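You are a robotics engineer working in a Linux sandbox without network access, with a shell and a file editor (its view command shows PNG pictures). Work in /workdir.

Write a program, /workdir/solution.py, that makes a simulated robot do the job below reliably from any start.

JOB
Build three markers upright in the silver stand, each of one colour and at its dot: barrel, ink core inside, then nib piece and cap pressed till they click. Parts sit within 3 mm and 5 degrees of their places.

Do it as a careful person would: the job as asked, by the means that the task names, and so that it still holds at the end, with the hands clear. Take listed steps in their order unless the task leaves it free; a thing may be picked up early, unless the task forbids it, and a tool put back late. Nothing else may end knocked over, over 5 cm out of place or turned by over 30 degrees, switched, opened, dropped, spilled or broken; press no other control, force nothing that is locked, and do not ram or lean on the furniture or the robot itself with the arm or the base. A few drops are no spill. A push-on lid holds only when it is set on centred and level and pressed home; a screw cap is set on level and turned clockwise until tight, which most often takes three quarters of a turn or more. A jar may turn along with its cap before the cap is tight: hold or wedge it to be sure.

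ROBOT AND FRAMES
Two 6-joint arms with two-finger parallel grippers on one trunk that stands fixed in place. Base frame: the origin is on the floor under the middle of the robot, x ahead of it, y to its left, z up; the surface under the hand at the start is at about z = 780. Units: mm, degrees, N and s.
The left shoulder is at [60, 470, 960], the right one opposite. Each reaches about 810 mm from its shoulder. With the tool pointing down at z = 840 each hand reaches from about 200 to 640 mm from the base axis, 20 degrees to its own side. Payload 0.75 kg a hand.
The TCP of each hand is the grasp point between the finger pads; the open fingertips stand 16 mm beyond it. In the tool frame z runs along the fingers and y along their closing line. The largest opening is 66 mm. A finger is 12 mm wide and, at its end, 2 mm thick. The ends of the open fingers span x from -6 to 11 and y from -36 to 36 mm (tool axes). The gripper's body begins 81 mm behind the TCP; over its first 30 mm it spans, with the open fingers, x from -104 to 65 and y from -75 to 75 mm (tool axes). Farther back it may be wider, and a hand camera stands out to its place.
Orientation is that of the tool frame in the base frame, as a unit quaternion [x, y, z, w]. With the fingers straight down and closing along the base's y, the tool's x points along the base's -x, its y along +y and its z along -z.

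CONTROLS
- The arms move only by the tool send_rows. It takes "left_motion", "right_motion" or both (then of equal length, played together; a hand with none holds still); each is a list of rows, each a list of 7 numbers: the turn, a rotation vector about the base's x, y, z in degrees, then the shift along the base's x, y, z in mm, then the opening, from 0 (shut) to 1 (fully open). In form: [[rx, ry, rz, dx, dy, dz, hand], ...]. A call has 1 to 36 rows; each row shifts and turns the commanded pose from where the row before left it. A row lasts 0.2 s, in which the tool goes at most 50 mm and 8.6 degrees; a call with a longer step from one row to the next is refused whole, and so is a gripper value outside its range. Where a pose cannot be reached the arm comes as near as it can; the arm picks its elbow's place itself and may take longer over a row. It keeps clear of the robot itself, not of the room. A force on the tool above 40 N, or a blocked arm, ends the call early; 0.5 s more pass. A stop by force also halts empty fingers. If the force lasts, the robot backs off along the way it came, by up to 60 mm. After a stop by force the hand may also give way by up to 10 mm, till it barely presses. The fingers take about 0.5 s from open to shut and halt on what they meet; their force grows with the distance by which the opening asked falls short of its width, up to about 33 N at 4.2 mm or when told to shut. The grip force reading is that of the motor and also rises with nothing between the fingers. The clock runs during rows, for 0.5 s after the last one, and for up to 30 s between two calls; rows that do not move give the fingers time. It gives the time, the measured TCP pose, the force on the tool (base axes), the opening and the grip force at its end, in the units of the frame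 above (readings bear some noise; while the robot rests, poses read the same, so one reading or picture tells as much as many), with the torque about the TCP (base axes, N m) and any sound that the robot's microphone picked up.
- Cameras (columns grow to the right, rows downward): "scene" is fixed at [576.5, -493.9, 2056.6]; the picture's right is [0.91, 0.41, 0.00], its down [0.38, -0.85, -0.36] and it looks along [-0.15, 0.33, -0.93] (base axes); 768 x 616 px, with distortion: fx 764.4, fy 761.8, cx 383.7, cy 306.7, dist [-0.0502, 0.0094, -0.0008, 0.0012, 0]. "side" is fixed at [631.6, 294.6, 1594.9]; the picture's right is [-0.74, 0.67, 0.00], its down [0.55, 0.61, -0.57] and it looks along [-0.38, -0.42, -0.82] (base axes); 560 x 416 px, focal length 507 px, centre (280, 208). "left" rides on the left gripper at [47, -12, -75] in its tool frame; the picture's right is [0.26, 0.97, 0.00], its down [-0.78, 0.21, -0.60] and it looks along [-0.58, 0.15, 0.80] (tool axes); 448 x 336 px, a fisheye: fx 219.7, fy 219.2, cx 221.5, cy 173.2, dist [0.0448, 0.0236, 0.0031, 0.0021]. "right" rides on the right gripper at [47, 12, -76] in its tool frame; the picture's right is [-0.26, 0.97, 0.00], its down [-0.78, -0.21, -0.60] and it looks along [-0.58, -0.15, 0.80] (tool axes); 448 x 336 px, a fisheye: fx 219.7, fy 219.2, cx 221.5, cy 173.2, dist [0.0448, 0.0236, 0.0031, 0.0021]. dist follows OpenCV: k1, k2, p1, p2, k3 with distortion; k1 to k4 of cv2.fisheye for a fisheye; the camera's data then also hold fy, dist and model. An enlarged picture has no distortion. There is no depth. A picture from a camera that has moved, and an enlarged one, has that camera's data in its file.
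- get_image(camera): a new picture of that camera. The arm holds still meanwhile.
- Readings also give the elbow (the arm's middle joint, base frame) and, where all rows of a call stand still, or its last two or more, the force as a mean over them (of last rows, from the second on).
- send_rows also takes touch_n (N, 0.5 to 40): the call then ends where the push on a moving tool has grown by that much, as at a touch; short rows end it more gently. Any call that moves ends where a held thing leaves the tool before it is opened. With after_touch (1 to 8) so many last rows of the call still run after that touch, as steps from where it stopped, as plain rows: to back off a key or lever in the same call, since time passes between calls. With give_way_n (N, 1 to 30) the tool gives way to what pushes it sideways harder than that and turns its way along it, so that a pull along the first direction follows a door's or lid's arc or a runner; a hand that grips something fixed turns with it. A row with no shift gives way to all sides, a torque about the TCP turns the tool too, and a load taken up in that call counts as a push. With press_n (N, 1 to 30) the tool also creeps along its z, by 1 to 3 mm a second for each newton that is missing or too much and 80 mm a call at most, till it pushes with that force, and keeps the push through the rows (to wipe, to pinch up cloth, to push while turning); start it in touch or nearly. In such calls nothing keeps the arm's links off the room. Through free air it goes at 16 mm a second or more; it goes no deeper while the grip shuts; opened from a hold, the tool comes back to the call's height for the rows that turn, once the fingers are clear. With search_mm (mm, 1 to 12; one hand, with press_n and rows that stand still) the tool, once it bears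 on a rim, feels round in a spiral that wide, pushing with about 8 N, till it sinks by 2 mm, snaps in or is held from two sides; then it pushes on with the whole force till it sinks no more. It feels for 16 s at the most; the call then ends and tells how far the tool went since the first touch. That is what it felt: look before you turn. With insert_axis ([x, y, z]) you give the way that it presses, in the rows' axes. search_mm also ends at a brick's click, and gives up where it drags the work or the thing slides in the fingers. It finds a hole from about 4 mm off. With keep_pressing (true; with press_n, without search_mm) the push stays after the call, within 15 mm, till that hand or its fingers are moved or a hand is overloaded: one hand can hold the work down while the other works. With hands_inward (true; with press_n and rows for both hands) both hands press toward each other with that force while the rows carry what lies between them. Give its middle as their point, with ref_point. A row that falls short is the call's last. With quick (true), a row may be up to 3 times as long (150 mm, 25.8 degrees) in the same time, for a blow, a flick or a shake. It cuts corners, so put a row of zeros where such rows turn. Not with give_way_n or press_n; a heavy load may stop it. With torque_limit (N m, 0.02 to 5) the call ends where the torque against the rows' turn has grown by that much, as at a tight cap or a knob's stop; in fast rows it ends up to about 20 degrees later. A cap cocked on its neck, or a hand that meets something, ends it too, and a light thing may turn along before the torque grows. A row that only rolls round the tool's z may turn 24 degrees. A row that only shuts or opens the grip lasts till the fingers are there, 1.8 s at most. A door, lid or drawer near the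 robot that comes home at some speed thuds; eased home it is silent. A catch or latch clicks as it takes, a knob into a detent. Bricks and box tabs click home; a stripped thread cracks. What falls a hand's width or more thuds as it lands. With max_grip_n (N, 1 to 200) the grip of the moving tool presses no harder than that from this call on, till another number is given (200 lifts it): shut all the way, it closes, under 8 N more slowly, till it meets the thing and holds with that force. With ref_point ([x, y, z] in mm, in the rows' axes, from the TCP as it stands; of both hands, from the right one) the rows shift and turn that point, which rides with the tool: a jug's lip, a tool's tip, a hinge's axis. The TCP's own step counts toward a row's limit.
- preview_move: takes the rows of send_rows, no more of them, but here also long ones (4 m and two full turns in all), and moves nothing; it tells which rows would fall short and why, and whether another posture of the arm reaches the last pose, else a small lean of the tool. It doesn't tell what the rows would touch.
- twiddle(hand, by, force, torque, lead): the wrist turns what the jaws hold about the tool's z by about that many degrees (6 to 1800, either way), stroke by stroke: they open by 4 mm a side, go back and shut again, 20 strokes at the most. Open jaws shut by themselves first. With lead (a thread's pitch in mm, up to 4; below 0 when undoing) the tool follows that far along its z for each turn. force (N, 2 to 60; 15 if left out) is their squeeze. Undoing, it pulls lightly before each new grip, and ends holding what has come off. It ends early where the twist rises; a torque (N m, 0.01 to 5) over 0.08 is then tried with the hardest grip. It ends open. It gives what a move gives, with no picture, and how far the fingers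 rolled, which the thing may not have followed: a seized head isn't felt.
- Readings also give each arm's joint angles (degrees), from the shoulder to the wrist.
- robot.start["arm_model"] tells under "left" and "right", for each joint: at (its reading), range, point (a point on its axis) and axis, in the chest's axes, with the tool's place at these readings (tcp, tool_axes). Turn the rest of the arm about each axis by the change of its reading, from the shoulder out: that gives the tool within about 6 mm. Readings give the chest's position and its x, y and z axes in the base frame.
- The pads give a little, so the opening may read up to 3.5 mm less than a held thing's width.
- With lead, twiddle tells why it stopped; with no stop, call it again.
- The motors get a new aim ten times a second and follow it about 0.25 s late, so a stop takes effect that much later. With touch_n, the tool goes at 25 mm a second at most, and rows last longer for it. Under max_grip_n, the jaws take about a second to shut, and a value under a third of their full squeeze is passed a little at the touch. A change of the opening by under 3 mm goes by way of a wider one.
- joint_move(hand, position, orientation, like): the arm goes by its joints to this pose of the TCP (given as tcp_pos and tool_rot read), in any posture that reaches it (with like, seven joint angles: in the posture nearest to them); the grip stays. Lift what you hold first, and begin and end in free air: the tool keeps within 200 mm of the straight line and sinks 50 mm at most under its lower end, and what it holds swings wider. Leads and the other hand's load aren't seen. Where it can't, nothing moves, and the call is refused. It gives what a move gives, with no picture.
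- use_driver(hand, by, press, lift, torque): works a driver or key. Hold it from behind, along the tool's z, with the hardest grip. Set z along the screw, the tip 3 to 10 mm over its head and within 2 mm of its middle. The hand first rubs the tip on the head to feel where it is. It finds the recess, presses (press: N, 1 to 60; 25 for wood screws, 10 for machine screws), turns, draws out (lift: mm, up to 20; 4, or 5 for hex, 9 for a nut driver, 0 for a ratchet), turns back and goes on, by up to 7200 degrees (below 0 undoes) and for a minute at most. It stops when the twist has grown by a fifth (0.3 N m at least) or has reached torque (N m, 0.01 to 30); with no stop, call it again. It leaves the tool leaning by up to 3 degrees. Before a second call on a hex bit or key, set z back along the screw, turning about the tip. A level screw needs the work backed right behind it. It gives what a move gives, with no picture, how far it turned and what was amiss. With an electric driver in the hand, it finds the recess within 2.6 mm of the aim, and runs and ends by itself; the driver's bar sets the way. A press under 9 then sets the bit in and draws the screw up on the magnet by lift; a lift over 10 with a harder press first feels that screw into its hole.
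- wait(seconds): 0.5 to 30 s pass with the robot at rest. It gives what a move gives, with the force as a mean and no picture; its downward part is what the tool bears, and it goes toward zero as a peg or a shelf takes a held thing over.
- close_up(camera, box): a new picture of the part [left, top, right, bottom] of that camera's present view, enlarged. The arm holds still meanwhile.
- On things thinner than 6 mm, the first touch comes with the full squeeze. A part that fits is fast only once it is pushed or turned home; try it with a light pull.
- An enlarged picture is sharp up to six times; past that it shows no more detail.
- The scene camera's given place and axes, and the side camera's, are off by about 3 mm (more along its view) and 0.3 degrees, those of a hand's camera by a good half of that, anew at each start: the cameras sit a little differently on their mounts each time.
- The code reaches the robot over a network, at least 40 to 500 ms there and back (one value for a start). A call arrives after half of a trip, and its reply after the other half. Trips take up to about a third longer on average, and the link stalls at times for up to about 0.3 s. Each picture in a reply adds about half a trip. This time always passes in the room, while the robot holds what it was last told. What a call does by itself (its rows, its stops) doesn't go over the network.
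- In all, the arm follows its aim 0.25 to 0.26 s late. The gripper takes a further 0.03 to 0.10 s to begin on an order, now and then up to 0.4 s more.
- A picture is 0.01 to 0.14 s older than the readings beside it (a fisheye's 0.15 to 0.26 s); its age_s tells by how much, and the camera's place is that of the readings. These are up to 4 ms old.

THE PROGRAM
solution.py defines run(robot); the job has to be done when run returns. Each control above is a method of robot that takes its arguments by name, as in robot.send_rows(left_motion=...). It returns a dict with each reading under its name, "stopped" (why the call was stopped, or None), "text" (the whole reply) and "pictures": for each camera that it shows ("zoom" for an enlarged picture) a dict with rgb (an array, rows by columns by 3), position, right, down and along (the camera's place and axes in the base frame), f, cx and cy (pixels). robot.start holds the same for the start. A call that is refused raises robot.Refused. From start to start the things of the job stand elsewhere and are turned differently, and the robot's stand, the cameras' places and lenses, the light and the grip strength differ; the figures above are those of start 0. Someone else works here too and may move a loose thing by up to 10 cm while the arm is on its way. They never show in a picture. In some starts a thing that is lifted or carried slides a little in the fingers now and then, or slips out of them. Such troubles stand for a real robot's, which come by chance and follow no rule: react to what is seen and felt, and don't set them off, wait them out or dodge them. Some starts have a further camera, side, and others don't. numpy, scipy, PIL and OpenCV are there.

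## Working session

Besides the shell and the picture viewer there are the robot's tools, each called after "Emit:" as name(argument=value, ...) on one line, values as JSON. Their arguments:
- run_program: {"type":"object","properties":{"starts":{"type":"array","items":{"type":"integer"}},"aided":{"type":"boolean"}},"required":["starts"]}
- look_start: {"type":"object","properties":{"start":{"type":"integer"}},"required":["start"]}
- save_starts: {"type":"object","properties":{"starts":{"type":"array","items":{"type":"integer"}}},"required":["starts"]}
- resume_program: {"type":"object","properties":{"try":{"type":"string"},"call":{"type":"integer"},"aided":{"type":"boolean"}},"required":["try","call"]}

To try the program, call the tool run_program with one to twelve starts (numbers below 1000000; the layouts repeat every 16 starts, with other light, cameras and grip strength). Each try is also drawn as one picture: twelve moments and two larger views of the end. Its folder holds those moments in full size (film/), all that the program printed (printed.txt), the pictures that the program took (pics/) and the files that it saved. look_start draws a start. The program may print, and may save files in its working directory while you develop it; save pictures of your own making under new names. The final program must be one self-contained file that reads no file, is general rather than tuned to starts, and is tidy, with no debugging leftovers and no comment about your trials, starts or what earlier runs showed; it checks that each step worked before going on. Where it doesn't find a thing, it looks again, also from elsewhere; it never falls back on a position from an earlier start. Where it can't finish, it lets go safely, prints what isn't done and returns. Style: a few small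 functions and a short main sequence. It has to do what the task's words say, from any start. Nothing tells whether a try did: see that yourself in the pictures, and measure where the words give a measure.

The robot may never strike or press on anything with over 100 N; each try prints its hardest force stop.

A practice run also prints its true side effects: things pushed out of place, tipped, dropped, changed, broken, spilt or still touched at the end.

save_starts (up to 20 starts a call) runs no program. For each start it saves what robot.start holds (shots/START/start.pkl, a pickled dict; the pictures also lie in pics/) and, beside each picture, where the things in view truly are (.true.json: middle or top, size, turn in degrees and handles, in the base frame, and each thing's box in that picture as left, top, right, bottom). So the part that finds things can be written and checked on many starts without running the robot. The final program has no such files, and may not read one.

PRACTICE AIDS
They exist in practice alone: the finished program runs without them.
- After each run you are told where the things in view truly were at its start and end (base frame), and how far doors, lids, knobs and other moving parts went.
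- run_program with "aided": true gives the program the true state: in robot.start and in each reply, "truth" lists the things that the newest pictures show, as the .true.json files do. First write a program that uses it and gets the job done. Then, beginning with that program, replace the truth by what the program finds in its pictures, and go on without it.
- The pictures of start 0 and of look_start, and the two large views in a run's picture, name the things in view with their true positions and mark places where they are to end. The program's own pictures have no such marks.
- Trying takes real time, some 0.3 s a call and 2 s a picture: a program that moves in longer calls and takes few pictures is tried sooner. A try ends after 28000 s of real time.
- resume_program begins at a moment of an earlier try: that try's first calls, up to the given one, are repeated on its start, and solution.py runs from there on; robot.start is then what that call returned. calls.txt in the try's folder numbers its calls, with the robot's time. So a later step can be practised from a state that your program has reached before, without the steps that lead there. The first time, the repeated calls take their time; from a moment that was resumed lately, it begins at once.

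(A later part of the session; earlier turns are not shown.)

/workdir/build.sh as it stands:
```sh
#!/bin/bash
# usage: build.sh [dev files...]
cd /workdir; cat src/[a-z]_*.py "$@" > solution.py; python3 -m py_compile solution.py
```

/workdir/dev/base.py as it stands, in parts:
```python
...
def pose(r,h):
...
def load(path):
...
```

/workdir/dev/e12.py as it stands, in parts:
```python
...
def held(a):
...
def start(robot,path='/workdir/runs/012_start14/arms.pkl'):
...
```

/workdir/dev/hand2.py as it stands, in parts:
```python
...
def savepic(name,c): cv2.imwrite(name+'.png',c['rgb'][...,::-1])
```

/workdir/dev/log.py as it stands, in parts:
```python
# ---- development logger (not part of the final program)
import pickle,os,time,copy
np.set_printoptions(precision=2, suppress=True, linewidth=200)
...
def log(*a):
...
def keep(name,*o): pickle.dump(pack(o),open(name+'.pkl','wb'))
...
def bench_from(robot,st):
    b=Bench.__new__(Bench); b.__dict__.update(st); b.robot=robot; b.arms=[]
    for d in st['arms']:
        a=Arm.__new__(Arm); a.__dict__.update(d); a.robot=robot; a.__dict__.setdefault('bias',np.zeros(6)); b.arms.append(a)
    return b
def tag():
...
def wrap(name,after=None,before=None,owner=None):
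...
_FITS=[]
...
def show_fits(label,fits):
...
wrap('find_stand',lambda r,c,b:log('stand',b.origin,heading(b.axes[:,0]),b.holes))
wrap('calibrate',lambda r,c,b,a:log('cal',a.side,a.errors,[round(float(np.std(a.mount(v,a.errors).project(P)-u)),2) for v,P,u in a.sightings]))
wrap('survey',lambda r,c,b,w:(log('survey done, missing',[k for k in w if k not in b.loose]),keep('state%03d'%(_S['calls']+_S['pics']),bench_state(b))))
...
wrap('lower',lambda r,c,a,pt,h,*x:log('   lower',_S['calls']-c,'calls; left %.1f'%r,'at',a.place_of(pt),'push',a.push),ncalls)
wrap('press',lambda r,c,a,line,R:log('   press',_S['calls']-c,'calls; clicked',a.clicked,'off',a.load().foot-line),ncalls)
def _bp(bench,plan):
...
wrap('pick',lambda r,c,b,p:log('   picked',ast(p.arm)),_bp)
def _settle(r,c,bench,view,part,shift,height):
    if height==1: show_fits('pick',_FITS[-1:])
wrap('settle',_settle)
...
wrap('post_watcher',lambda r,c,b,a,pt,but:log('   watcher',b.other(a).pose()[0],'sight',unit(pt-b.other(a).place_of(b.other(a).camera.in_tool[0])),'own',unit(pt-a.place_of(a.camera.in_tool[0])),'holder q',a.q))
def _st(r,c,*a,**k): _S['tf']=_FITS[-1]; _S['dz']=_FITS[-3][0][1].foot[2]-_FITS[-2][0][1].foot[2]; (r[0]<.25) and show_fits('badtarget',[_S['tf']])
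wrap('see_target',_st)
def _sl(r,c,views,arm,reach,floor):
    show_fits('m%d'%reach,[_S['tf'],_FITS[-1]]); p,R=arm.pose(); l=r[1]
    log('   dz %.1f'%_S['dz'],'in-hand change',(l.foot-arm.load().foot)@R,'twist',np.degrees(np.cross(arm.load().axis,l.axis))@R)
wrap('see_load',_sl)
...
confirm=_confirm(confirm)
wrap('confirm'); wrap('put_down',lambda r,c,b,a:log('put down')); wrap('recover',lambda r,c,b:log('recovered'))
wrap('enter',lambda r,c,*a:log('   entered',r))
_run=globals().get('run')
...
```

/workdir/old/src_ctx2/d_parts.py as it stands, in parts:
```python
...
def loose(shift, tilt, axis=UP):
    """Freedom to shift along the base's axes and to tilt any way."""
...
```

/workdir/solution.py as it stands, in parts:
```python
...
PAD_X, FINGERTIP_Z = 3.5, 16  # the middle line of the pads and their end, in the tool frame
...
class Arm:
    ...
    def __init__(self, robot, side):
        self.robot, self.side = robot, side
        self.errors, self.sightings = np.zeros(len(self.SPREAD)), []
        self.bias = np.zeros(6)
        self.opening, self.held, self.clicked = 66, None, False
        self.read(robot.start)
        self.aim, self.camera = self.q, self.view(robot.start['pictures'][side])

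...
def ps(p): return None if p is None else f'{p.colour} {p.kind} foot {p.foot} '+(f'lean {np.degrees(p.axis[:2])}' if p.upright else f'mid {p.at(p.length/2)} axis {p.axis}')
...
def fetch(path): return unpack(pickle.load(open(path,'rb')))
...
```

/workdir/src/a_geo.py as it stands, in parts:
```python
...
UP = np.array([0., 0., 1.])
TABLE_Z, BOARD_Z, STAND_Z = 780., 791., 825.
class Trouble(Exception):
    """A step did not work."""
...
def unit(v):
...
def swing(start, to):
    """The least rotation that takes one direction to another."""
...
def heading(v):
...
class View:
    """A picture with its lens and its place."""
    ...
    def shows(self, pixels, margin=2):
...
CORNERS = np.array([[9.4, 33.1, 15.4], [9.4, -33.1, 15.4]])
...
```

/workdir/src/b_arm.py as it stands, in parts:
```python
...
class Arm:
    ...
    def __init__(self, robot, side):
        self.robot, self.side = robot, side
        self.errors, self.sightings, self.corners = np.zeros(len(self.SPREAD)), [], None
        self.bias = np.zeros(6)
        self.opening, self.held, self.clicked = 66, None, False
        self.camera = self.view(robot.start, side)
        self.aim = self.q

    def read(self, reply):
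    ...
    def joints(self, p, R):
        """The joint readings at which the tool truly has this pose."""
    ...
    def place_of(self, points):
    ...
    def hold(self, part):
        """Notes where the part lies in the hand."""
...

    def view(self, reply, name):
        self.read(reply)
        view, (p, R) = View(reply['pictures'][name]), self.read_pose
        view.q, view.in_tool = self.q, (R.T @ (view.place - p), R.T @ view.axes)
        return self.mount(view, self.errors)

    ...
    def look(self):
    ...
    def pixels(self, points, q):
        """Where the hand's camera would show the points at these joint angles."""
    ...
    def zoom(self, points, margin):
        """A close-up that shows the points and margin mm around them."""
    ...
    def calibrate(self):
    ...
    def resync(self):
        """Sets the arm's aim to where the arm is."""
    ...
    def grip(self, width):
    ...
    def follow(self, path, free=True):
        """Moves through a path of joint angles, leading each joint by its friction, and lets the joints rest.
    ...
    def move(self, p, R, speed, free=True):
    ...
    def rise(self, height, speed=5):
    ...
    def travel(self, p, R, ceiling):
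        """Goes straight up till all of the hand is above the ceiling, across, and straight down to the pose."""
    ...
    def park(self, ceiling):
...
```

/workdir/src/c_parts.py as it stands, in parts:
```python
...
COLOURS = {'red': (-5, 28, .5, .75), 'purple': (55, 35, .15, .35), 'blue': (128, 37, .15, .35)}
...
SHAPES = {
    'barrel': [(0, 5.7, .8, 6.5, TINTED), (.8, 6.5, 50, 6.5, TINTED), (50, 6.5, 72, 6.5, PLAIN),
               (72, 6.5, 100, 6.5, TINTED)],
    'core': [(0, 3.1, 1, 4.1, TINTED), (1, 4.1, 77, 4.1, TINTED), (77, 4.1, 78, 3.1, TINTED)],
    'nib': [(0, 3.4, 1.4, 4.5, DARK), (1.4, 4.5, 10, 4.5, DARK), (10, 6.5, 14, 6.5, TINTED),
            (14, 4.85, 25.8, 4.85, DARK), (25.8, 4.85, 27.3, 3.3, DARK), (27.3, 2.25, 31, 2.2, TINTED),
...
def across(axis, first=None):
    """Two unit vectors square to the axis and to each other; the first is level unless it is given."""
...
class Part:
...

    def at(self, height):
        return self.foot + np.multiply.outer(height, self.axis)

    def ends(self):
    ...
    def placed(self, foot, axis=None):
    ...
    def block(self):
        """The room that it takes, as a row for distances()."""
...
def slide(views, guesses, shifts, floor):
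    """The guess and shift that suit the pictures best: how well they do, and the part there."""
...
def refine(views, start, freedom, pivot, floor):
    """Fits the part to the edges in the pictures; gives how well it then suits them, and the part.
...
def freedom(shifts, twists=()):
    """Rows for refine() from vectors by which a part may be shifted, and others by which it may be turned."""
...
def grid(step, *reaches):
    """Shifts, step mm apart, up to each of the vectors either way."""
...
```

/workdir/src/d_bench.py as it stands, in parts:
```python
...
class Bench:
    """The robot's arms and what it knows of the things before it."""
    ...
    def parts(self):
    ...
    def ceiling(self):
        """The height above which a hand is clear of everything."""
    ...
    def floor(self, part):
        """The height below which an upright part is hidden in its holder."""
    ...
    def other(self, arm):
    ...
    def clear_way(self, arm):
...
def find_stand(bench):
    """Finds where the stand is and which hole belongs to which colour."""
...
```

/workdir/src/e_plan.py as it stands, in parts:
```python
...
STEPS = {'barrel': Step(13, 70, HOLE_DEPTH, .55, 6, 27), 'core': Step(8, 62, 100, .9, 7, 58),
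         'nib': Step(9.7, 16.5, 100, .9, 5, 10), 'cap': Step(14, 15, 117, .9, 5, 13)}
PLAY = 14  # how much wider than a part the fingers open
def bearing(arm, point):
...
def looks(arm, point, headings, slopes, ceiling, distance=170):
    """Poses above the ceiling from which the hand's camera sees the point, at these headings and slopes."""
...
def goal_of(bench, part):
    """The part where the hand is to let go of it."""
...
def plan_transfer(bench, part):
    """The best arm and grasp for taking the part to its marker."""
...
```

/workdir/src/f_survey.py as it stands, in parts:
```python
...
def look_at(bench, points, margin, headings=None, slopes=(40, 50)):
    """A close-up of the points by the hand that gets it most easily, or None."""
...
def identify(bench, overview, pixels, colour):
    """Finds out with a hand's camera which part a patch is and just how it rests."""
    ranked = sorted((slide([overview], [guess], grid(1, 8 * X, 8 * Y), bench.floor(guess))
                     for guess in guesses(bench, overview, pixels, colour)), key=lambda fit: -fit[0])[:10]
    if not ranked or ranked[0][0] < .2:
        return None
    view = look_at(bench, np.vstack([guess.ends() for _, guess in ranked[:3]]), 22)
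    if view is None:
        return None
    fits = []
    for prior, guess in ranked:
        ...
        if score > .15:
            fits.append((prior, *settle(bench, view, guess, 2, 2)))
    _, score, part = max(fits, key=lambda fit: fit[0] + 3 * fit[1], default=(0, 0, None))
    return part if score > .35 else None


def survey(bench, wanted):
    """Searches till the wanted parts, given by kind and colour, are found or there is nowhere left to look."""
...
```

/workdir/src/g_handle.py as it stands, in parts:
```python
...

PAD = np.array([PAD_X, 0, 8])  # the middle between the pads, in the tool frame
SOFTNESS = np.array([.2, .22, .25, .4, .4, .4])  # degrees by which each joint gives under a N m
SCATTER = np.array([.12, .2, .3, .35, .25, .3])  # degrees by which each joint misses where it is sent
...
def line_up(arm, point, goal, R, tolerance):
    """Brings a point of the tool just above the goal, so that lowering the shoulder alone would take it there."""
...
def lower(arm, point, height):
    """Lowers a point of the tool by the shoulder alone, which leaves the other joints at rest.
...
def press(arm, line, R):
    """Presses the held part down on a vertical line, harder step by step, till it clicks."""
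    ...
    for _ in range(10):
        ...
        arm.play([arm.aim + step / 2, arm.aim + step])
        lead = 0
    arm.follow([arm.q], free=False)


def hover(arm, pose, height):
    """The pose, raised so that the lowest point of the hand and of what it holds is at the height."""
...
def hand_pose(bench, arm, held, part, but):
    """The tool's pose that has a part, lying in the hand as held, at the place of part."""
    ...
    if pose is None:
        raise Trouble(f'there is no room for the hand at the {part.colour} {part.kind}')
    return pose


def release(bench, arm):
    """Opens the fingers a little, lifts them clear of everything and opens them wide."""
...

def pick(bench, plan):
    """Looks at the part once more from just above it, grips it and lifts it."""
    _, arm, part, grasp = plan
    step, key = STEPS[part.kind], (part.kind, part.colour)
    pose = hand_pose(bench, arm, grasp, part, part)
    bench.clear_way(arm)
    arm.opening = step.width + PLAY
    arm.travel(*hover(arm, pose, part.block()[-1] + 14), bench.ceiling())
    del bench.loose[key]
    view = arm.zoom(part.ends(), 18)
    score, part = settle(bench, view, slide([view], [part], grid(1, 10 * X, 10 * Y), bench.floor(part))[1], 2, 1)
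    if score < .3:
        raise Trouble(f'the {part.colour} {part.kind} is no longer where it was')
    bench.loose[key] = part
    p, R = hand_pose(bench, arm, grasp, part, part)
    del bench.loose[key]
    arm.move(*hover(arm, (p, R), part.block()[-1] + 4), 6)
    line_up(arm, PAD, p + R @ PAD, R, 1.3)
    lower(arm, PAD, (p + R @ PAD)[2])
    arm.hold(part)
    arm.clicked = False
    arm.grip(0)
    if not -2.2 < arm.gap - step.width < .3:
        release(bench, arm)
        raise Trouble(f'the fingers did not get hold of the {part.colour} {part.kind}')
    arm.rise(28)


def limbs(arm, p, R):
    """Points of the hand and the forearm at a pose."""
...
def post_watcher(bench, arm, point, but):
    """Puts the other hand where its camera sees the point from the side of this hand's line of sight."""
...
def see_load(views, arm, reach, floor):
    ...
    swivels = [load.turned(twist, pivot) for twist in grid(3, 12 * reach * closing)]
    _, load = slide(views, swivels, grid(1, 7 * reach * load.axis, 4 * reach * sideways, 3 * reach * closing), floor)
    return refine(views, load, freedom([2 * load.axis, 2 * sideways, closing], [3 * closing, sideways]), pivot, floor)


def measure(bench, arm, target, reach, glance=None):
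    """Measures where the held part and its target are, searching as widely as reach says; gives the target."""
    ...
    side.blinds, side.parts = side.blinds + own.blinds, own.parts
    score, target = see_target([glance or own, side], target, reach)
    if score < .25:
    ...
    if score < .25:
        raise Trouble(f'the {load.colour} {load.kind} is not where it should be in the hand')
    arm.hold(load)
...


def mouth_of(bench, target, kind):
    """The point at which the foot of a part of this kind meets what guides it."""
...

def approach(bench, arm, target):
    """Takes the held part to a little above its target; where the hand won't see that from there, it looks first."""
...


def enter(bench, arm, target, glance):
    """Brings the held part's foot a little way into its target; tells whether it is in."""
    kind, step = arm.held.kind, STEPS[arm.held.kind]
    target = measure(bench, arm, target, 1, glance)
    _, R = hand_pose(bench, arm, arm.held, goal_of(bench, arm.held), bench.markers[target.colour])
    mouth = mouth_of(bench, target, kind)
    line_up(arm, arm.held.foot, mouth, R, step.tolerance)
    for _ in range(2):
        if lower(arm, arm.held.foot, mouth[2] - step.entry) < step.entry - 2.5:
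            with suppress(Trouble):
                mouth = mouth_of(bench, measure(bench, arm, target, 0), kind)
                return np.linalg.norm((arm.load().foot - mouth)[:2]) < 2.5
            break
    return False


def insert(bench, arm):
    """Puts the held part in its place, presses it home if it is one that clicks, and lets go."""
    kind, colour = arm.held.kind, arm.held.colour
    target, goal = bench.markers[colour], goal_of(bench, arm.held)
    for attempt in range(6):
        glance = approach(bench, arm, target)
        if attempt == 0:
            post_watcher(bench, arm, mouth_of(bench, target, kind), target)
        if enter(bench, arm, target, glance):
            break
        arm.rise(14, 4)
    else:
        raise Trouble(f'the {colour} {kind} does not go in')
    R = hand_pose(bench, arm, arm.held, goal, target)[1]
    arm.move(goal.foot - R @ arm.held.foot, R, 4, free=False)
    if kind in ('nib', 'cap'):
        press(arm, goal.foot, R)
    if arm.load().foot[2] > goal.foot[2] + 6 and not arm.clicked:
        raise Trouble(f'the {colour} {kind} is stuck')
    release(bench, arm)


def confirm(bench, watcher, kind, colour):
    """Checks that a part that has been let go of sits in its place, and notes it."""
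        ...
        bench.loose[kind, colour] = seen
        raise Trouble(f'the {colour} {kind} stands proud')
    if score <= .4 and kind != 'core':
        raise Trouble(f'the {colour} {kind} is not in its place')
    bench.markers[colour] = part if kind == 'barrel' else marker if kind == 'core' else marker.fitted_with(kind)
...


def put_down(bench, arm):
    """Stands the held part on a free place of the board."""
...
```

```bash
cd /workdir; python3 - <<'E'
import re
def sub(path,a,b,count=1):
    s=open(path).read()
    assert a in s,(path,a)
    open(path,'w').write(s.replace(a,b,count))
def func(path,name,new):
    s=open(path).read()
    m=re.search(r'^def '+name+r'\(.*?(?=^\n\n(?:def |class |# -|[A-Z])|\Z)',s,re.S|re.M)
    assert m,name
    open(path,'w').write(s[:m.start()]+new.strip('\n')+'\n'+s[m.end():])
G='src/g_handle.py'
sub(G,"PAD = np.array([PAD_X, 0, 8])  # the middle between the pads, in the tool frame\n","")
func(G,'pick','''
def pick(bench, plan):
    """Looks at the part once more from just above it, grips it and lifts it."""
    _, arm, planned, grasp = plan
    width, top = STEPS[planned.kind].width, planned.block()[-1]
    p, R = hand_pose(bench, arm, grasp, planned, planned)
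    bench.clear_way(arm)
    arm.opening = width + PLAY
    arm.travel(*hover(arm, (p, R), top + 14), bench.ceiling())
    del bench.loose[planned.kind, planned.colour]
    view = arm.zoom(planned.ends(), 18)
    _, part = slide([view], [planned], grid(1, 10 * X, 10 * Y), bench.floor(planned))
    score, part = settle(bench, view, part)
    if score < .3:
        raise Trouble(f'the {part} is no longer where it was')
    R = swing(planned.axis, part.axis) @ R
    p = part.foot - R @ grasp.foot - (0 if part.upright else 1.5) * UP
    arm.move(*hover(arm, (p, R), top + 4), 6)
    line_up(arm, PAD, p + R @ PAD, R, 1.3)
    lower(arm, PAD, (p + R @ PAD)[2])
    arm.hold(part)
    arm.held = arm.held.placed(arm.held.foot * [1, 0, 1], unit(arm.held.axis * [1, 0, 1]))
    arm.clicked = False
    arm.grip(0)
    if not width - 2.5 < arm.gap < 2 * part.radius + .5:
        release(bench, arm)
        raise Trouble(f'the fingers did not get hold of the {part}')
    arm.rise(28)
''')
func(G,'see_target','''
def see_target(own, side, target):
    """Fits the marker, or its dot, in both hands' pictures, and shifts the second so that they agree."""
    top, (floor, twists) = target.length, (0, []) if target.kind == 'dot' else (STAND_Z + 1, [2 * X, 2 * Y])
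    fits = [target]
    for view, ways in ((own, np.eye(3) * [1, 1, 0]), (side, across(unit(target.at(top) - side.place)))):
        _, guess = slide([view], fits[-1:], grid(.7, *9 * ways[:2]), floor)
        fits.append(refine([view], guess, freedom([*3 * ways[:2], (view is own) * 1.5 * UP], twists), top, floor)[1])
    side.place = side.place + fits[1].at(top) - fits[2].at(top)
    return refine([own, side], fits[1], freedom(np.eye(3), twists), top, floor)
''')
sub(G,"grid(1, 7 * reach * load.axis, 4 * reach * sideways, 3 * reach * closing)","grid(1, *reach * np.array([8 * load.axis, 6 * sideways, 2 * closing]))")
sub(G,"see_target([glance or own, side], target, reach)","see_target(glance or own, side, target)")
sub(G,"f'the {load.colour} {load.kind} is not where","f'the {load} is not where")
sub(G,"at the {part.colour} {part.kind}'","at the {part}'")
func(G,'approach','''
def approach(bench, arm, target, R):
    """Takes the held part to a little above its target; where the hand won't see that from there, it looks first."""
    top, glance = target.ends()[1], None
    p = bench.holes[target.colour] * [1, 1, 0] + (top[2] + 20) * UP - R @ arm.held.foot
    if not arm.camera.shows(arm.pixels(top, arm.joints(p, R)), 14):
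        options = looks(arm, top, bearing(arm, top) + np.arange(-20, 21, 10), (20, 30, 40, 50), bench.ceiling())
        arm.travel(*min(options, key=lambda look: look.cost).pose, bench.ceiling())
        glance = arm.zoom(target.at([max(target.length - 30, 27), target.length]), 20)
    arm.travel(p, R, bench.ceiling())
    return glance


def upright(arm):
    """The nearest orientation of the tool in which the held part stands upright."""
    return swing(arm.load().axis, UP) @ arm.pose()[1]
''')
func(G,'enter','''
def enter(bench, arm, target, glance):
    """Brings the held part's foot a little way into its target; gives the mouth if it is in."""
    kind, step = arm.held.kind, STEPS[arm.held.kind]
    target = measure(bench, arm, target, 1, glance)
    mouth = mouth_of(bench, target, kind)
    line_up(arm, arm.held.foot, mouth, upright(arm), step.tolerance)
    if lower(arm, arm.held.foot, mouth[2] - step.entry) < step.entry - 2.5:
        with suppress(Trouble):
            mouth = mouth_of(bench, measure(bench, arm, target, 0), kind)
            if np.linalg.norm((arm.load().foot - mouth)[:2]) < 2.5:
                return mouth
    return None
''')
func(G,'insert','''
def insert(bench, arm):
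    """Puts the held part in its place, presses it home if it is one that clicks, and lets go."""
    part, target = arm.held, bench.markers[arm.held.colour]
    _, R = hand_pose(bench, arm, part, goal_of(bench, part), target)
    for attempt in range(6):
        glance = approach(bench, arm, target, R)
        if attempt == 0:
            post_watcher(bench, arm, mouth_of(bench, target, part.kind), target)
        mouth, R = enter(bench, arm, target, glance), upright(arm)
        if mouth is not None:
            break
        arm.rise(14, 4)
    else:
        raise Trouble(f'the {part} does not go in')
    goal = mouth - STEPS[part.kind].depth * UP
    arm.move(goal - R @ arm.held.foot, R, 4, free=False)
    if part.kind in ('nib', 'cap'):
        press(arm, goal, R)
    elif arm.load().foot[2] > goal[2] + 7:
        raise Trouble(f'the {part} is stuck')
    release(bench, arm)
''')
sub(G,'''        lead = 0
    arm.follow([arm.q], free=False)
''','''        lead = 0
    arm.follow([arm.q], free=False)
    if not arm.clicked:
        raise Trouble(f'the {arm.held} does not click')
''')
sub(G,"f'the {colour} {kind} stands proud'","f'the {part} stands proud'")
sub(G,"f'the {colour} {kind} is not in its place'","f'the {part} is not in its place'")
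sub('src/c_parts.py','''    def at(self, height):''','''    def __str__(self):
        return f'{self.colour} {self.kind}'

    def at(self, height):''')
S='src/f_survey.py'
func(S,'settle','''
def settle(bench, view, part):
    """Refines the pose of a part at rest."""
    twists = across(part.axis) * ([[.5], [.5]] if part.upright else [[5], [8]])
    return refine([view], part, freedom(2 * np.eye(3), twists), part.length / 2, bench.floor(part))
''')
sub(S,"settle(bench, view, guess, 2, 2)","settle(bench, view, guess)")
L='dev/log.py'
sub(L,'''def _settle(r,c,bench,view,part,shift,height):
    if height==1: show_fits('pick',_FITS[-1:])''','''def _settle(r,c,bench,view,part):
    if sys._getframe(2).f_code.co_name=='pick': show_fits('pick',_FITS[-1:])''')
sub(L,"import pickle,os,time,copy","import pickle,os,time,copy,sys")
sub(L,"_S['dz']=_FITS[-3][0][1].foot[2]-_FITS[-2][0][1].foot[2];","_S['dz']=_FITS[-3][0][1].ends()[1]-_FITS[-2][0][1].ends()[1]; _S['own']=_FITS[-3][0][1].ends()[1]-a[2].ends()[1];")
sub(L,"log('   dz %.1f'%_S['dz'],'in-hand","log('   own sees',_S['own'],'watcher shift',_S['dz'],'in-hand")
sub(L,"a.__dict__.setdefault('bias',np.zeros(6));","a.__dict__.setdefault('bias',np.zeros(6)); a.__dict__.setdefault('corners',None);")
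sub(L,"for v,P,u in a.sightings]))","for v,P,u in a.sightings],'tips',(a.pixels(a.place_of(CORNERS),a.q)-a.corners).ravel()))")
sub(L,"'off',a.load().foot-line),ncalls)","'off',a.load().foot-line,'push',a.push),ncalls)")
E
cat > src/h_job.py <<'E'


# --------------------------------------------------------------------- job

def prepare(bench):
    """Finds the stand, calibrates both arms on it and finds the parts."""
    for arm in bench.arms:
        arm.resync()
    bench.park()
    find_stand(bench)
    for arm in bench.arms:
        calibrate(bench, arm)
    survey(bench, list(product(SHAPES, COLOURS)))


def empty_hands(bench):
    """Sets down whatever a hand still holds, and takes the hands up."""
    for arm in bench.arms:
        arm.resync()
        if arm.held and (arm.clicked or arm.gap < STEPS[arm.held.kind].width - 4):
            release(bench, arm)
        elif arm.held:
            put_down(bench, arm)


def fit_one(bench, wanted):
    """Brings the easiest of the wanted parts into its marker."""
    if any(key not in bench.loose for key in wanted):
        survey(bench, wanted)
    plans = [plan_transfer(bench, bench.loose[key]) for key in wanted if key in bench.loose]
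    plan = min(plans, key=lambda plan: plan.cost, default=None)
    if plan is None or plan.arm is None:
        raise Trouble(f'no {wanted[0][0]} that is due is within sight and reach')
    pick(bench, plan)
    insert(bench, plan.arm)
    confirm(bench, bench.other(plan.arm), plan.part.kind, plan.part.colour)


def fit_all(bench, kind):
    """Brings the parts of one kind into the markers that are ready for them."""
    for _ in range(8):
        wanted = [(kind, colour) for colour, due in bench.due.items() if due[:1] == [kind]]
        if not wanted:
            return
        try:
            fit_one(bench, wanted)
        except Trouble as trouble:
            print(f'Trying again: {trouble}.')
            empty_hands(bench)


def run(robot):
    bench = Bench(robot)
    try:
        prepare(bench)
        for kind in SHAPES:
            fit_all(bench, kind)
    except Trouble as trouble:
        print(f'Giving up: {trouble}.')
    with suppress(Trouble):
        bench.park()
    for colour, due in bench.due.items():
        if due:
            print(f'Not done: the {colour} marker lacks its {", ".join(due)}.')
E
sed -i "s/wrap('recover'/wrap('empty_hands'/" dev/log.py
grep -n "get_image" dev/e9.py dev/base.py | head; ./build.sh dev/log.py
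```

```text
(no output)
```

```bash
cd /workdir; ls runs/032_start3/*.pkl | xargs -n1 basename | tr '\n' ' '; grep -l "get_image\|close_up" dev/*.py; grep -n "close_up\|get_image" dev/*.py | cut -c1-220 | head -8; cat > dev/t3.py <<'E'
import glob,os,sys
os.chdir('/tmp')
exec(open('/workdir/solution.py').read())
for f in sorted(glob.glob('/workdir/runs/032_start3/f*_m[01].pkl')):
    fits=fetch(f)[0]
    (s,p),vs,start,fr,pv,fl=fits[0]
    t=time.time(); vs[1].place=vs[1].place+[2,-3,4]; b=vs[1].place
    r=see_target(vs[0],vs[1],start.placed(start.foot+[3,2,0]))
    print(f[-12:],'old %.2f'%s,ps(p),'new %.2f'%r[0],ps(r[1]),vs[1].place-b,round(time.time()-t,1))
E
python3 dev/t3.py
```

```text
f001_pick.pkl f002_m1.pkl f003_m0.pkl f004_ok.pkl f005_pick.pkl f006_m1.pkl f007_m0.pkl f008_ok.pkl f009_pick.pkl f010_m1.pkl state000.pkl state008.pkl state021.pkl state029.pkl state044.pkl state053.pkl dev/devlib.py
dev/e1.py
dev/e13.py
dev/hand0.py
dev/hand1.py
dev/hand2.py
dev/log.py
dev/devlib.py:16:    r=robot.get_image(camera=cam) if box is None else robot.close_up(camera=cam,box=box)
dev/e1.py:7:        r=robot.close_up(camera=cam,box=[int(u-half),int(v-half*.75),int(u+half),int(v+half*.75)])
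dev/e13.py:6:    v=View(robot.get_image(camera='scene')['pictures']['scene']); save('scene',v)
dev/e13.py:15:            w=View(robot.close_up(camera='scene',box=[int(b) for b in box])['pictures']['zoom']); save('t%d'%n,w); n+=1
dev/hand0.py:22:        r=s.robot.get_image(camera=s.h) if box is None else s.robot.close_up(camera=s.h,box=[int(b) for b in box])
dev/hand1.py:57:        r=s.robot.get_image(camera=s.h) if box is None else s.robot.close_up(camera=s.h,box=[int(b) for b in box])
dev/hand2.py:34:        r=s.robot.get_image(camera=cam) if box is None else s.robot.close_up(camera=cam,box=[int(b) for b in box])
dev/log.py:51:            pic=name in('get_image','close_up'); _S['pics' if pic else 'calls']+=1; _S['t']=r.get('t',_S['t'])
/f002_m1.pkl old 0.98 red dot foot [448.53  56.92 797.76] lean [0. 0.] new 0.99 red dot foot [448.57  56.88 797.68] lean [0. 0.] [-3.2   0.68 -3.02] 0.1
/f003_m0.pkl old 1.00 red dot foot [448.45  57.18 797.86] lean [0. 0.] new 0.99 red dot foot [448.5   57.13 797.69] lean [0. 0.] [-3.32  0.76 -3.01] 0.1
/f006_m1.pkl old 0.71 red barrel foot [472.64  57.49 794.06] lean [0.06 0.56] new 0.70 red barrel foot [472.52  57.26 794.68] lean [0.04 0.3 ] [-1.89  1.68 -4.89] 0.1
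/f007_m0.pkl old 0.74 red barrel foot [474.19  56.39 793.85] lean [-0.69  0.89] new 0.67 red barrel foot [473.34  56.06 794.46] lean [-0.31  1.  ] [-1.7   0.93 -3.13] 0.1
/f010_m1.pkl old 0.88 red barrel foot [471.14  57.   796.83] lean [-0.45 -0.82] new 0.92 red barrel foot [471.52  56.25 795.75] lean [ 0.26 -0.01] [ 0.12 -1.19 -2.92] 0.1
```

```bash
cd /workdir; sed -n 18,32p dev/hand0.py; sed -n 30,42p dev/hand2.py; cat > dev/e18.py <<'E'
_survey=survey
def survey(bench,wanted):
    _survey(bench,wanted)
    for p in list(bench.loose.values()):
        if p.kind=='cap' and not p.upright and not hasattr(p,'logged'):
            p.logged=1
            for d in (0,180):
              for sl in (45,60):
                v=look_at(bench,p.ends(),8,[heading(p.axis)+d+e for e in (-45,-30,-15,0,15,30,45)],(sl,))
                if v: t=tag(); keep('end'+t,v,p); savepic('end'+t,v.rgb); log('end',t,d,sl,unit(p.at(17)-v.place),p.axis)
E
python3 - <<'E'
import pickle
L=pickle.load(open('/workdir/runs/010_start9/log.pkl','rb'))
print(type(L), len(L)); x=L[0] if isinstance(L,list) else L; print(type(x), x.keys() if isinstance(x,dict) else [type(y) for y in x])
E
```

```text
    def meas(s): return pose(s.r,s.h)
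    def err(s):
        p,R=s.meas(); return p-s.p,Rot.from_matrix(R@s.R.T).as_rotvec(degrees=True)
    def pic(s,box=None,tag=''):
        r=s.robot.get_image(camera=s.h) if box is None else s.robot.close_up(camera=s.h,box=[int(b) for b in box])
        c=r['pictures'][s.h if box is None else 'zoom']
        LOG.append(('pic',s.h,tag,c,{a:b for a,b in s.r.items() if a!='pictures'},s.p.copy(),s.R.copy()))
        return c
    def setgrip(s,g,n=4,**k):
        s.grip=g; return s.send([[0]*6+[g]]*n,**k)
def savelog(): pickle.dump(LOG,open('log.pkl','wb'))
        s.r=s.robot.joint_move(hand=s.h,position=[float(x) for x in p],orientation=list(Rot.from_matrix(R).as_quat()))
        s.p,s.R=np.array(p,float),R; s.c=ik(s.h,s.p,R,joints(s.r,s.h))
    def pic(s,box=None,tag='',cam=None):
        cam=cam or s.h
        r=s.robot.get_image(camera=cam) if box is None else s.robot.close_up(camera=cam,box=[int(b) for b in box])
        c=r['pictures'][cam if box is None else 'zoom']
        LOG.append(('pic',s.h,tag,c,{a:b for a,b in s.r.items() if a!='pictures'},s.p.copy(),s.R.copy()))
        if box is None and cam==s.h: s.cam=c
        return c
    def setgrip(s,g,n=4,**k):
        s.grip=g; return s.send([[0]*6+[g]]*n,**k)
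    def radial(s,p): return np.degrees(np.arctan2(*(np.array(p)-shoulder(s.h))[1::-1]))
def savelog(): pickle.dump(LOG,open('log.pkl','wb'))
<class 'list'> 156
<class 'tuple'> [<class 'str'>, <class 'str'>, <class 'list'>, <class 'dict'>, <class 'dict'>, <class 'numpy.ndarray'>, <class 'numpy.ndarray'>, <class 'numpy.ndarray'>]
```

```bash
cd /workdir; ./build.sh dev/log.py dev/e18.py
```

```text
(no output)
```

Emit:
run_program(starts=[11], aided=true)

```text
start 11: the program crashed; ended at 23 s after 8 calls; force stops 0; side effects: none; picture: runs/033_start11/film.png
truly, at the start (base frame, mm): red marker barrel middle [455.0, 20.0, 841.0], turned -90.0 degrees; red ink core middle [455.0, -372.0, 830.0], turned -90.0 degrees; purple marker barrel middle [455.0, 72.0, 841.0], turned -90.0 degrees; purple ink core middle [455.0, -268.0, 830.0], turned -90.0 degrees; blue marker barrel middle [455.0, -32.0, 841.0], turned -90.0 degrees; blue ink core middle [455.0, -320.0, 830.0], turned -90.0 degrees; red nib piece middle [302.0, 75.0, 809.0], turned -53.0 degrees; red marker cap middle [316.0, -226.0, 808.0], turned 148.0 degrees; purple nib piece middle [307.0, -121.0, 809.0], turned 82.0 degrees; purple marker cap middle [282.0, -296.0, 787.0], turned -90.0 degrees; blue nib piece middle [321.0, 41.0, 809.0], turned -147.0 degrees; blue marker cap middle [366.0, -420.0, 787.0], turned -5.0 degrees; marker stand middle [415.0, -150.0, 808.0], turned -90.0 degrees; marker parts board middle [400.0, -150.0, 796.0], turned -90.0 degrees; dark green fine tip cap middle [609.0, 72.0, 787.0], turned 54.0 degrees; light green marker middle [626.0, -246.0, 790.0], turned 157.0 degrees
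truly, at the end (base frame, mm): red marker barrel middle [455.0, 20.0, 841.0], turned -90.0 degrees; red ink core middle [455.0, -372.0, 830.0], turned -90.0 degrees; purple marker barrel middle [455.0, 72.0, 841.0], turned -90.0 degrees; purple ink core middle [455.0, -268.0, 830.0], turned -90.0 degrees; blue marker barrel middle [455.0, -32.0, 841.0], turned -90.0 degrees; blue ink core middle [455.0, -320.0, 830.0], turned -90.0 degrees; red nib piece middle [302.0, 75.0, 809.0], turned -53.0 degrees; red marker cap middle [316.0, -226.0, 808.0], turned 148.0 degrees; purple nib piece middle [307.0, -121.0, 809.0], turned 82.0 degrees; purple marker cap middle [282.0, -296.0, 787.0], turned -90.0 degrees; blue nib piece middle [321.0, 41.0, 809.0], turned -147.0 degrees; blue marker cap middle [366.0, -420.0, 787.0], turned -5.0 degrees; marker stand middle [415.0, -150.0, 808.0], turned -90.0 degrees; marker parts board middle [400.0, -150.0, 796.0], turned -90.0 degrees; dark green fine tip cap middle [609.0, 72.0, 787.0], turned 54.0 degrees; turtle card strip middle [642.0, -125.0, 784.0]
truly, parts that move: spray button slides from 0 (shut) to 6 (open) mm: -0 at the start, -0 to -0 on the way, -0 at the end
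5 3 22 25
Traceback (most recent call last):
  File "solution.py", line 1454, in run
    try: _run(Spy(robot))
         ~~~~^^^^^^^^^^^^
  File "solution.py", line 1316, in run
    prepare(bench)
    ~~~~~~~^^^^^^^
  File "solution.py", line 1273, in prepare
    calibrate(bench, arm)
    ~~~~~~~~~^^^^^^^^^^^^
  File "solution.py", line 1393, in g
    try: r=f(*a,**k)
           ~^^^^^^^^
  File "solution.py", line 761, in calibrate
    sight_stand(arm, bench.origin + SPOTS @ bench.axes.T)
    ~~~~~~~~~~~^^^^^^^^^^^^^^^^^^^^^^^^^^^^^^^^^^^^^^^^^^
  File "solution.py", line 726, in sight_stand
    view, others = arm.look(), arm.sightings
                   ~~~~~~~~^^
  File "solution.py", line 272, in look
    return self.view(self.robot.get_image(camera=self.side), self.side)
           ~~~~~~~~~^^^^^^^^^^^^^^^^^^^^^^^^^^^^^^^^^^^^^^^^^^^^^^^^^^^
  File "solution.py", line 259, in view
    self.read(reply)
    ~~~~~~~~~^^^^^^^
  File "solution.py", line 216, in read
    self.gap, self.push = reply[self.side + '_finger_gap'], reply[self.side + '_wrist_force'][2]
                          ~~~~~^^^^^^^^^^^^^^^^^^^^^^^^^^^
KeyError: 'left_finger_gap'
```

```bash
cd /workdir; cat > dev/ed.py <<'E'
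import re
def sub(path,a,b,count=1):
    s=open(path).read()
    assert a in s,(path,a)
    open(path,'w').write(s.replace(a,b,count))
def func(path,name,new):
    s=open(path).read()
    m=re.search(r'^def '+name+r'\(.*?(?=^\n\n(?:def |class |# -|[A-Z])|\Z)',s,re.S|re.M)
    assert m,name
    open(path,'w').write(s[:m.start()]+new.strip('\n')+'\n'+s[m.end():])
A,B,C,D,P,S,G,H=['/workdir/src/'+n+'.py' for n in 'a_geo b_arm c_parts d_bench e_plan f_survey g_handle h_job'.split()]
L='/workdir/dev/log.py'
E
python3 - <<'E'
exec(open('dev/ed.py').read())
sub(B,'''    def view(self, reply, name):
        self.read(reply)
        view, (p, R) = View(reply['pictures'][name]), self.read_pose''','''    def view(self, reply, name):
        view, (p, R) = View(reply['pictures'][name]), self.read_pose''')
sub(B,'''        self.camera = self.view(robot.start, side)
        self.aim = self.q''','''        self.read(robot.start)
        self.aim, self.camera = self.q, self.view(robot.start, side)''')
sub(G,'''    if not arm.clicked:
        raise Trouble(f'the {arm.held} does not click')
''','')
func(G,'insert','''
def seat(arm, mouth):
    """Takes the held part all the way in, and presses it if it is one that clicks; tells whether it is home."""
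    goal, R = mouth - STEPS[arm.held.kind].depth * UP, upright(arm)
    arm.move(goal - R @ arm.held.foot, R, 4, free=False)
    if arm.held.kind in ('nib', 'cap'):
        press(arm, goal, R)
        return arm.clicked
    return arm.load().foot[2] < goal[2] + 7


def insert(bench, arm):
    """Puts the held part in its place and lets go."""
    part, target = arm.held, bench.markers[arm.held.colour]
    _, R = hand_pose(bench, arm, part, goal_of(bench, part), target)
    for attempt in range(6):
        glance = approach(bench, arm, target, R)
        if attempt == 0:
            post_watcher(bench, arm, mouth_of(bench, target, part.kind), target)
        mouth, R = enter(bench, arm, target, glance), upright(arm)
        if arm.clicked or mouth is not None and seat(arm, mouth):
            return release(bench, arm)
        arm.rise(target.ends()[1, 2] + 10 - arm.load().foot[2], 4)
    raise Trouble(f'the {part} does not go in')
''')
sub(L,"wrap('enter',","wrap('seat',lambda r,c,a,m:log('   seated',r,'off',a.load().foot-m,'push',a.push)); wrap('enter',")
E
./build.sh dev/log.py dev/e18.py
```

```text
(no output)
```

Emit:
run_program(starts=[11], aided=true)

```text
start 11: the program crashed; ended at 1100 s after 443 calls; force stops 0; side effects: refill purple cap is still touched; picture: runs/034_start11/film.png
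truly, at the start (base frame, mm): red marker barrel middle [455.0, 20.0, 841.0], turned -90.0 degrees; red ink core middle [455.0, -372.0, 830.0], turned -90.0 degrees; purple marker barrel middle [455.0, 72.0, 841.0], turned -90.0 degrees; purple ink core middle [455.0, -268.0, 830.0], turned -90.0 degrees; blue marker barrel middle [455.0, -32.0, 841.0], turned -90.0 degrees; blue ink core middle [455.0, -320.0, 830.0], turned -90.0 degrees; red nib piece middle [302.0, 75.0, 809.0], turned -53.0 degrees; red marker cap middle [316.0, -226.0, 808.0], turned 148.0 degrees; purple nib piece middle [307.0, -121.0, 809.0], turned 82.0 degrees; purple marker cap middle [282.0, -296.0, 787.0], turned -90.0 degrees; blue nib piece middle [321.0, 41.0, 809.0], turned -147.0 degrees; blue marker cap middle [366.0, -420.0, 787.0], turned -5.0 degrees; marker stand middle [415.0, -150.0, 808.0], turned -90.0 degrees; marker parts board middle [400.0, -150.0, 796.0], turned -90.0 degrees; dark green fine tip cap middle [609.0, 72.0, 787.0], turned 54.0 degrees; light green marker middle [626.0, -246.0, 790.0], turned 157.0 degrees
truly, at the end (base frame, mm): red marker barrel middle [423.0, -95.0, 847.0], turned -122.0 degrees; red ink core middle [422.0, -95.0, 848.0], turned -61.0 degrees; purple marker barrel middle [423.0, -150.0, 847.0], turned -146.0 degrees; purple ink core middle [422.0, -151.0, 848.0], turned -67.0 degrees; blue marker barrel middle [423.0, -205.0, 847.0], turned -111.0 degrees; blue ink core middle [423.0, -206.0, 848.0], turned -81.0 degrees; red nib piece middle [423.0, -95.0, 907.0], turned -48.0 degrees; red marker cap middle [423.0, -95.0, 919.0], turned 148.0 degrees; purple nib piece middle [423.0, -150.0, 907.0], turned 70.0 degrees;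 purple marker cap middle [426.0, -148.0, 950.0], turned -102.0 degrees; blue nib piece middle [423.0, -205.0, 906.0], turned 180.0 degrees; blue marker cap middle [423.0, -205.0, 919.0], turned 177.0 degrees; marker stand middle [415.0, -150.0, 808.0], turned -90.0 degrees; marker parts board middle [400.0, -150.0, 796.0], turned -90.0 degrees; turtle card strip middle [642.0, -125.0, 784.0]; light green marker middle [626.0, -246.0, 790.0], turned 157.0 degrees
truly, parts that move: spray button slides from 0 (shut) to 6 (open) mm: -0 at the start, -0 to -0 on the way, -0 at the end
Trying again: the purple cap does not go in.
304 139 1100 1491
Traceback (most recent call last):
  File "solution.py", line 1306, in fit_all
    fit_one(bench, wanted)
    ~~~~~~~^^^^^^^^^^^^^^^
  File "solution.py", line 1295, in fit_one
    insert(bench, plan.arm)
    ~~~~~~^^^^^^^^^^^^^^^^^
  File "solution.py", line 1392, in g
    try: r=f(*a,**k)
           ~^^^^^^^^
  File "solution.py", line 1228, in insert
    raise Trouble(f'the {part} does not go in')
<run_path>.Trouble: the purple cap does not go in

During handling of the above exception, another exception occurred:

Traceback (most recent call last):
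  File "solution.py", line 1453, in run
    try: _run(Spy(robot))
         ~~~~^^^^^^^^^^^^
  File "solution.py", line 1317, in run
    fit_all(bench, kind)
    ~~~~~~~^^^^^^^^^^^^^
  File "solution.py", line 1309, in fit_all
    empty_hands(bench)
    ~~~~~~~~~~~^^^^^^^
  File "solution.py", line 1392, in g
    try: r=f(*a,**k)
           ~^^^^^^^^
  File "solution.py", line 1283, in empty_hands
    put_down(bench, arm)
    ~~~~~~~~^^^^^^^^^^^^
  File "solution.py", line 1392, in g
    try: r=f(*a,**k)
           ~^^^^^^^^
  File "solution.py", line 1257, in put_down
    arm.travel(pose[0] + 14 * UP, pose[1], bench.ceiling())
               ~~~~^^^
TypeError: 'NoneType' object is not subscriptable
```

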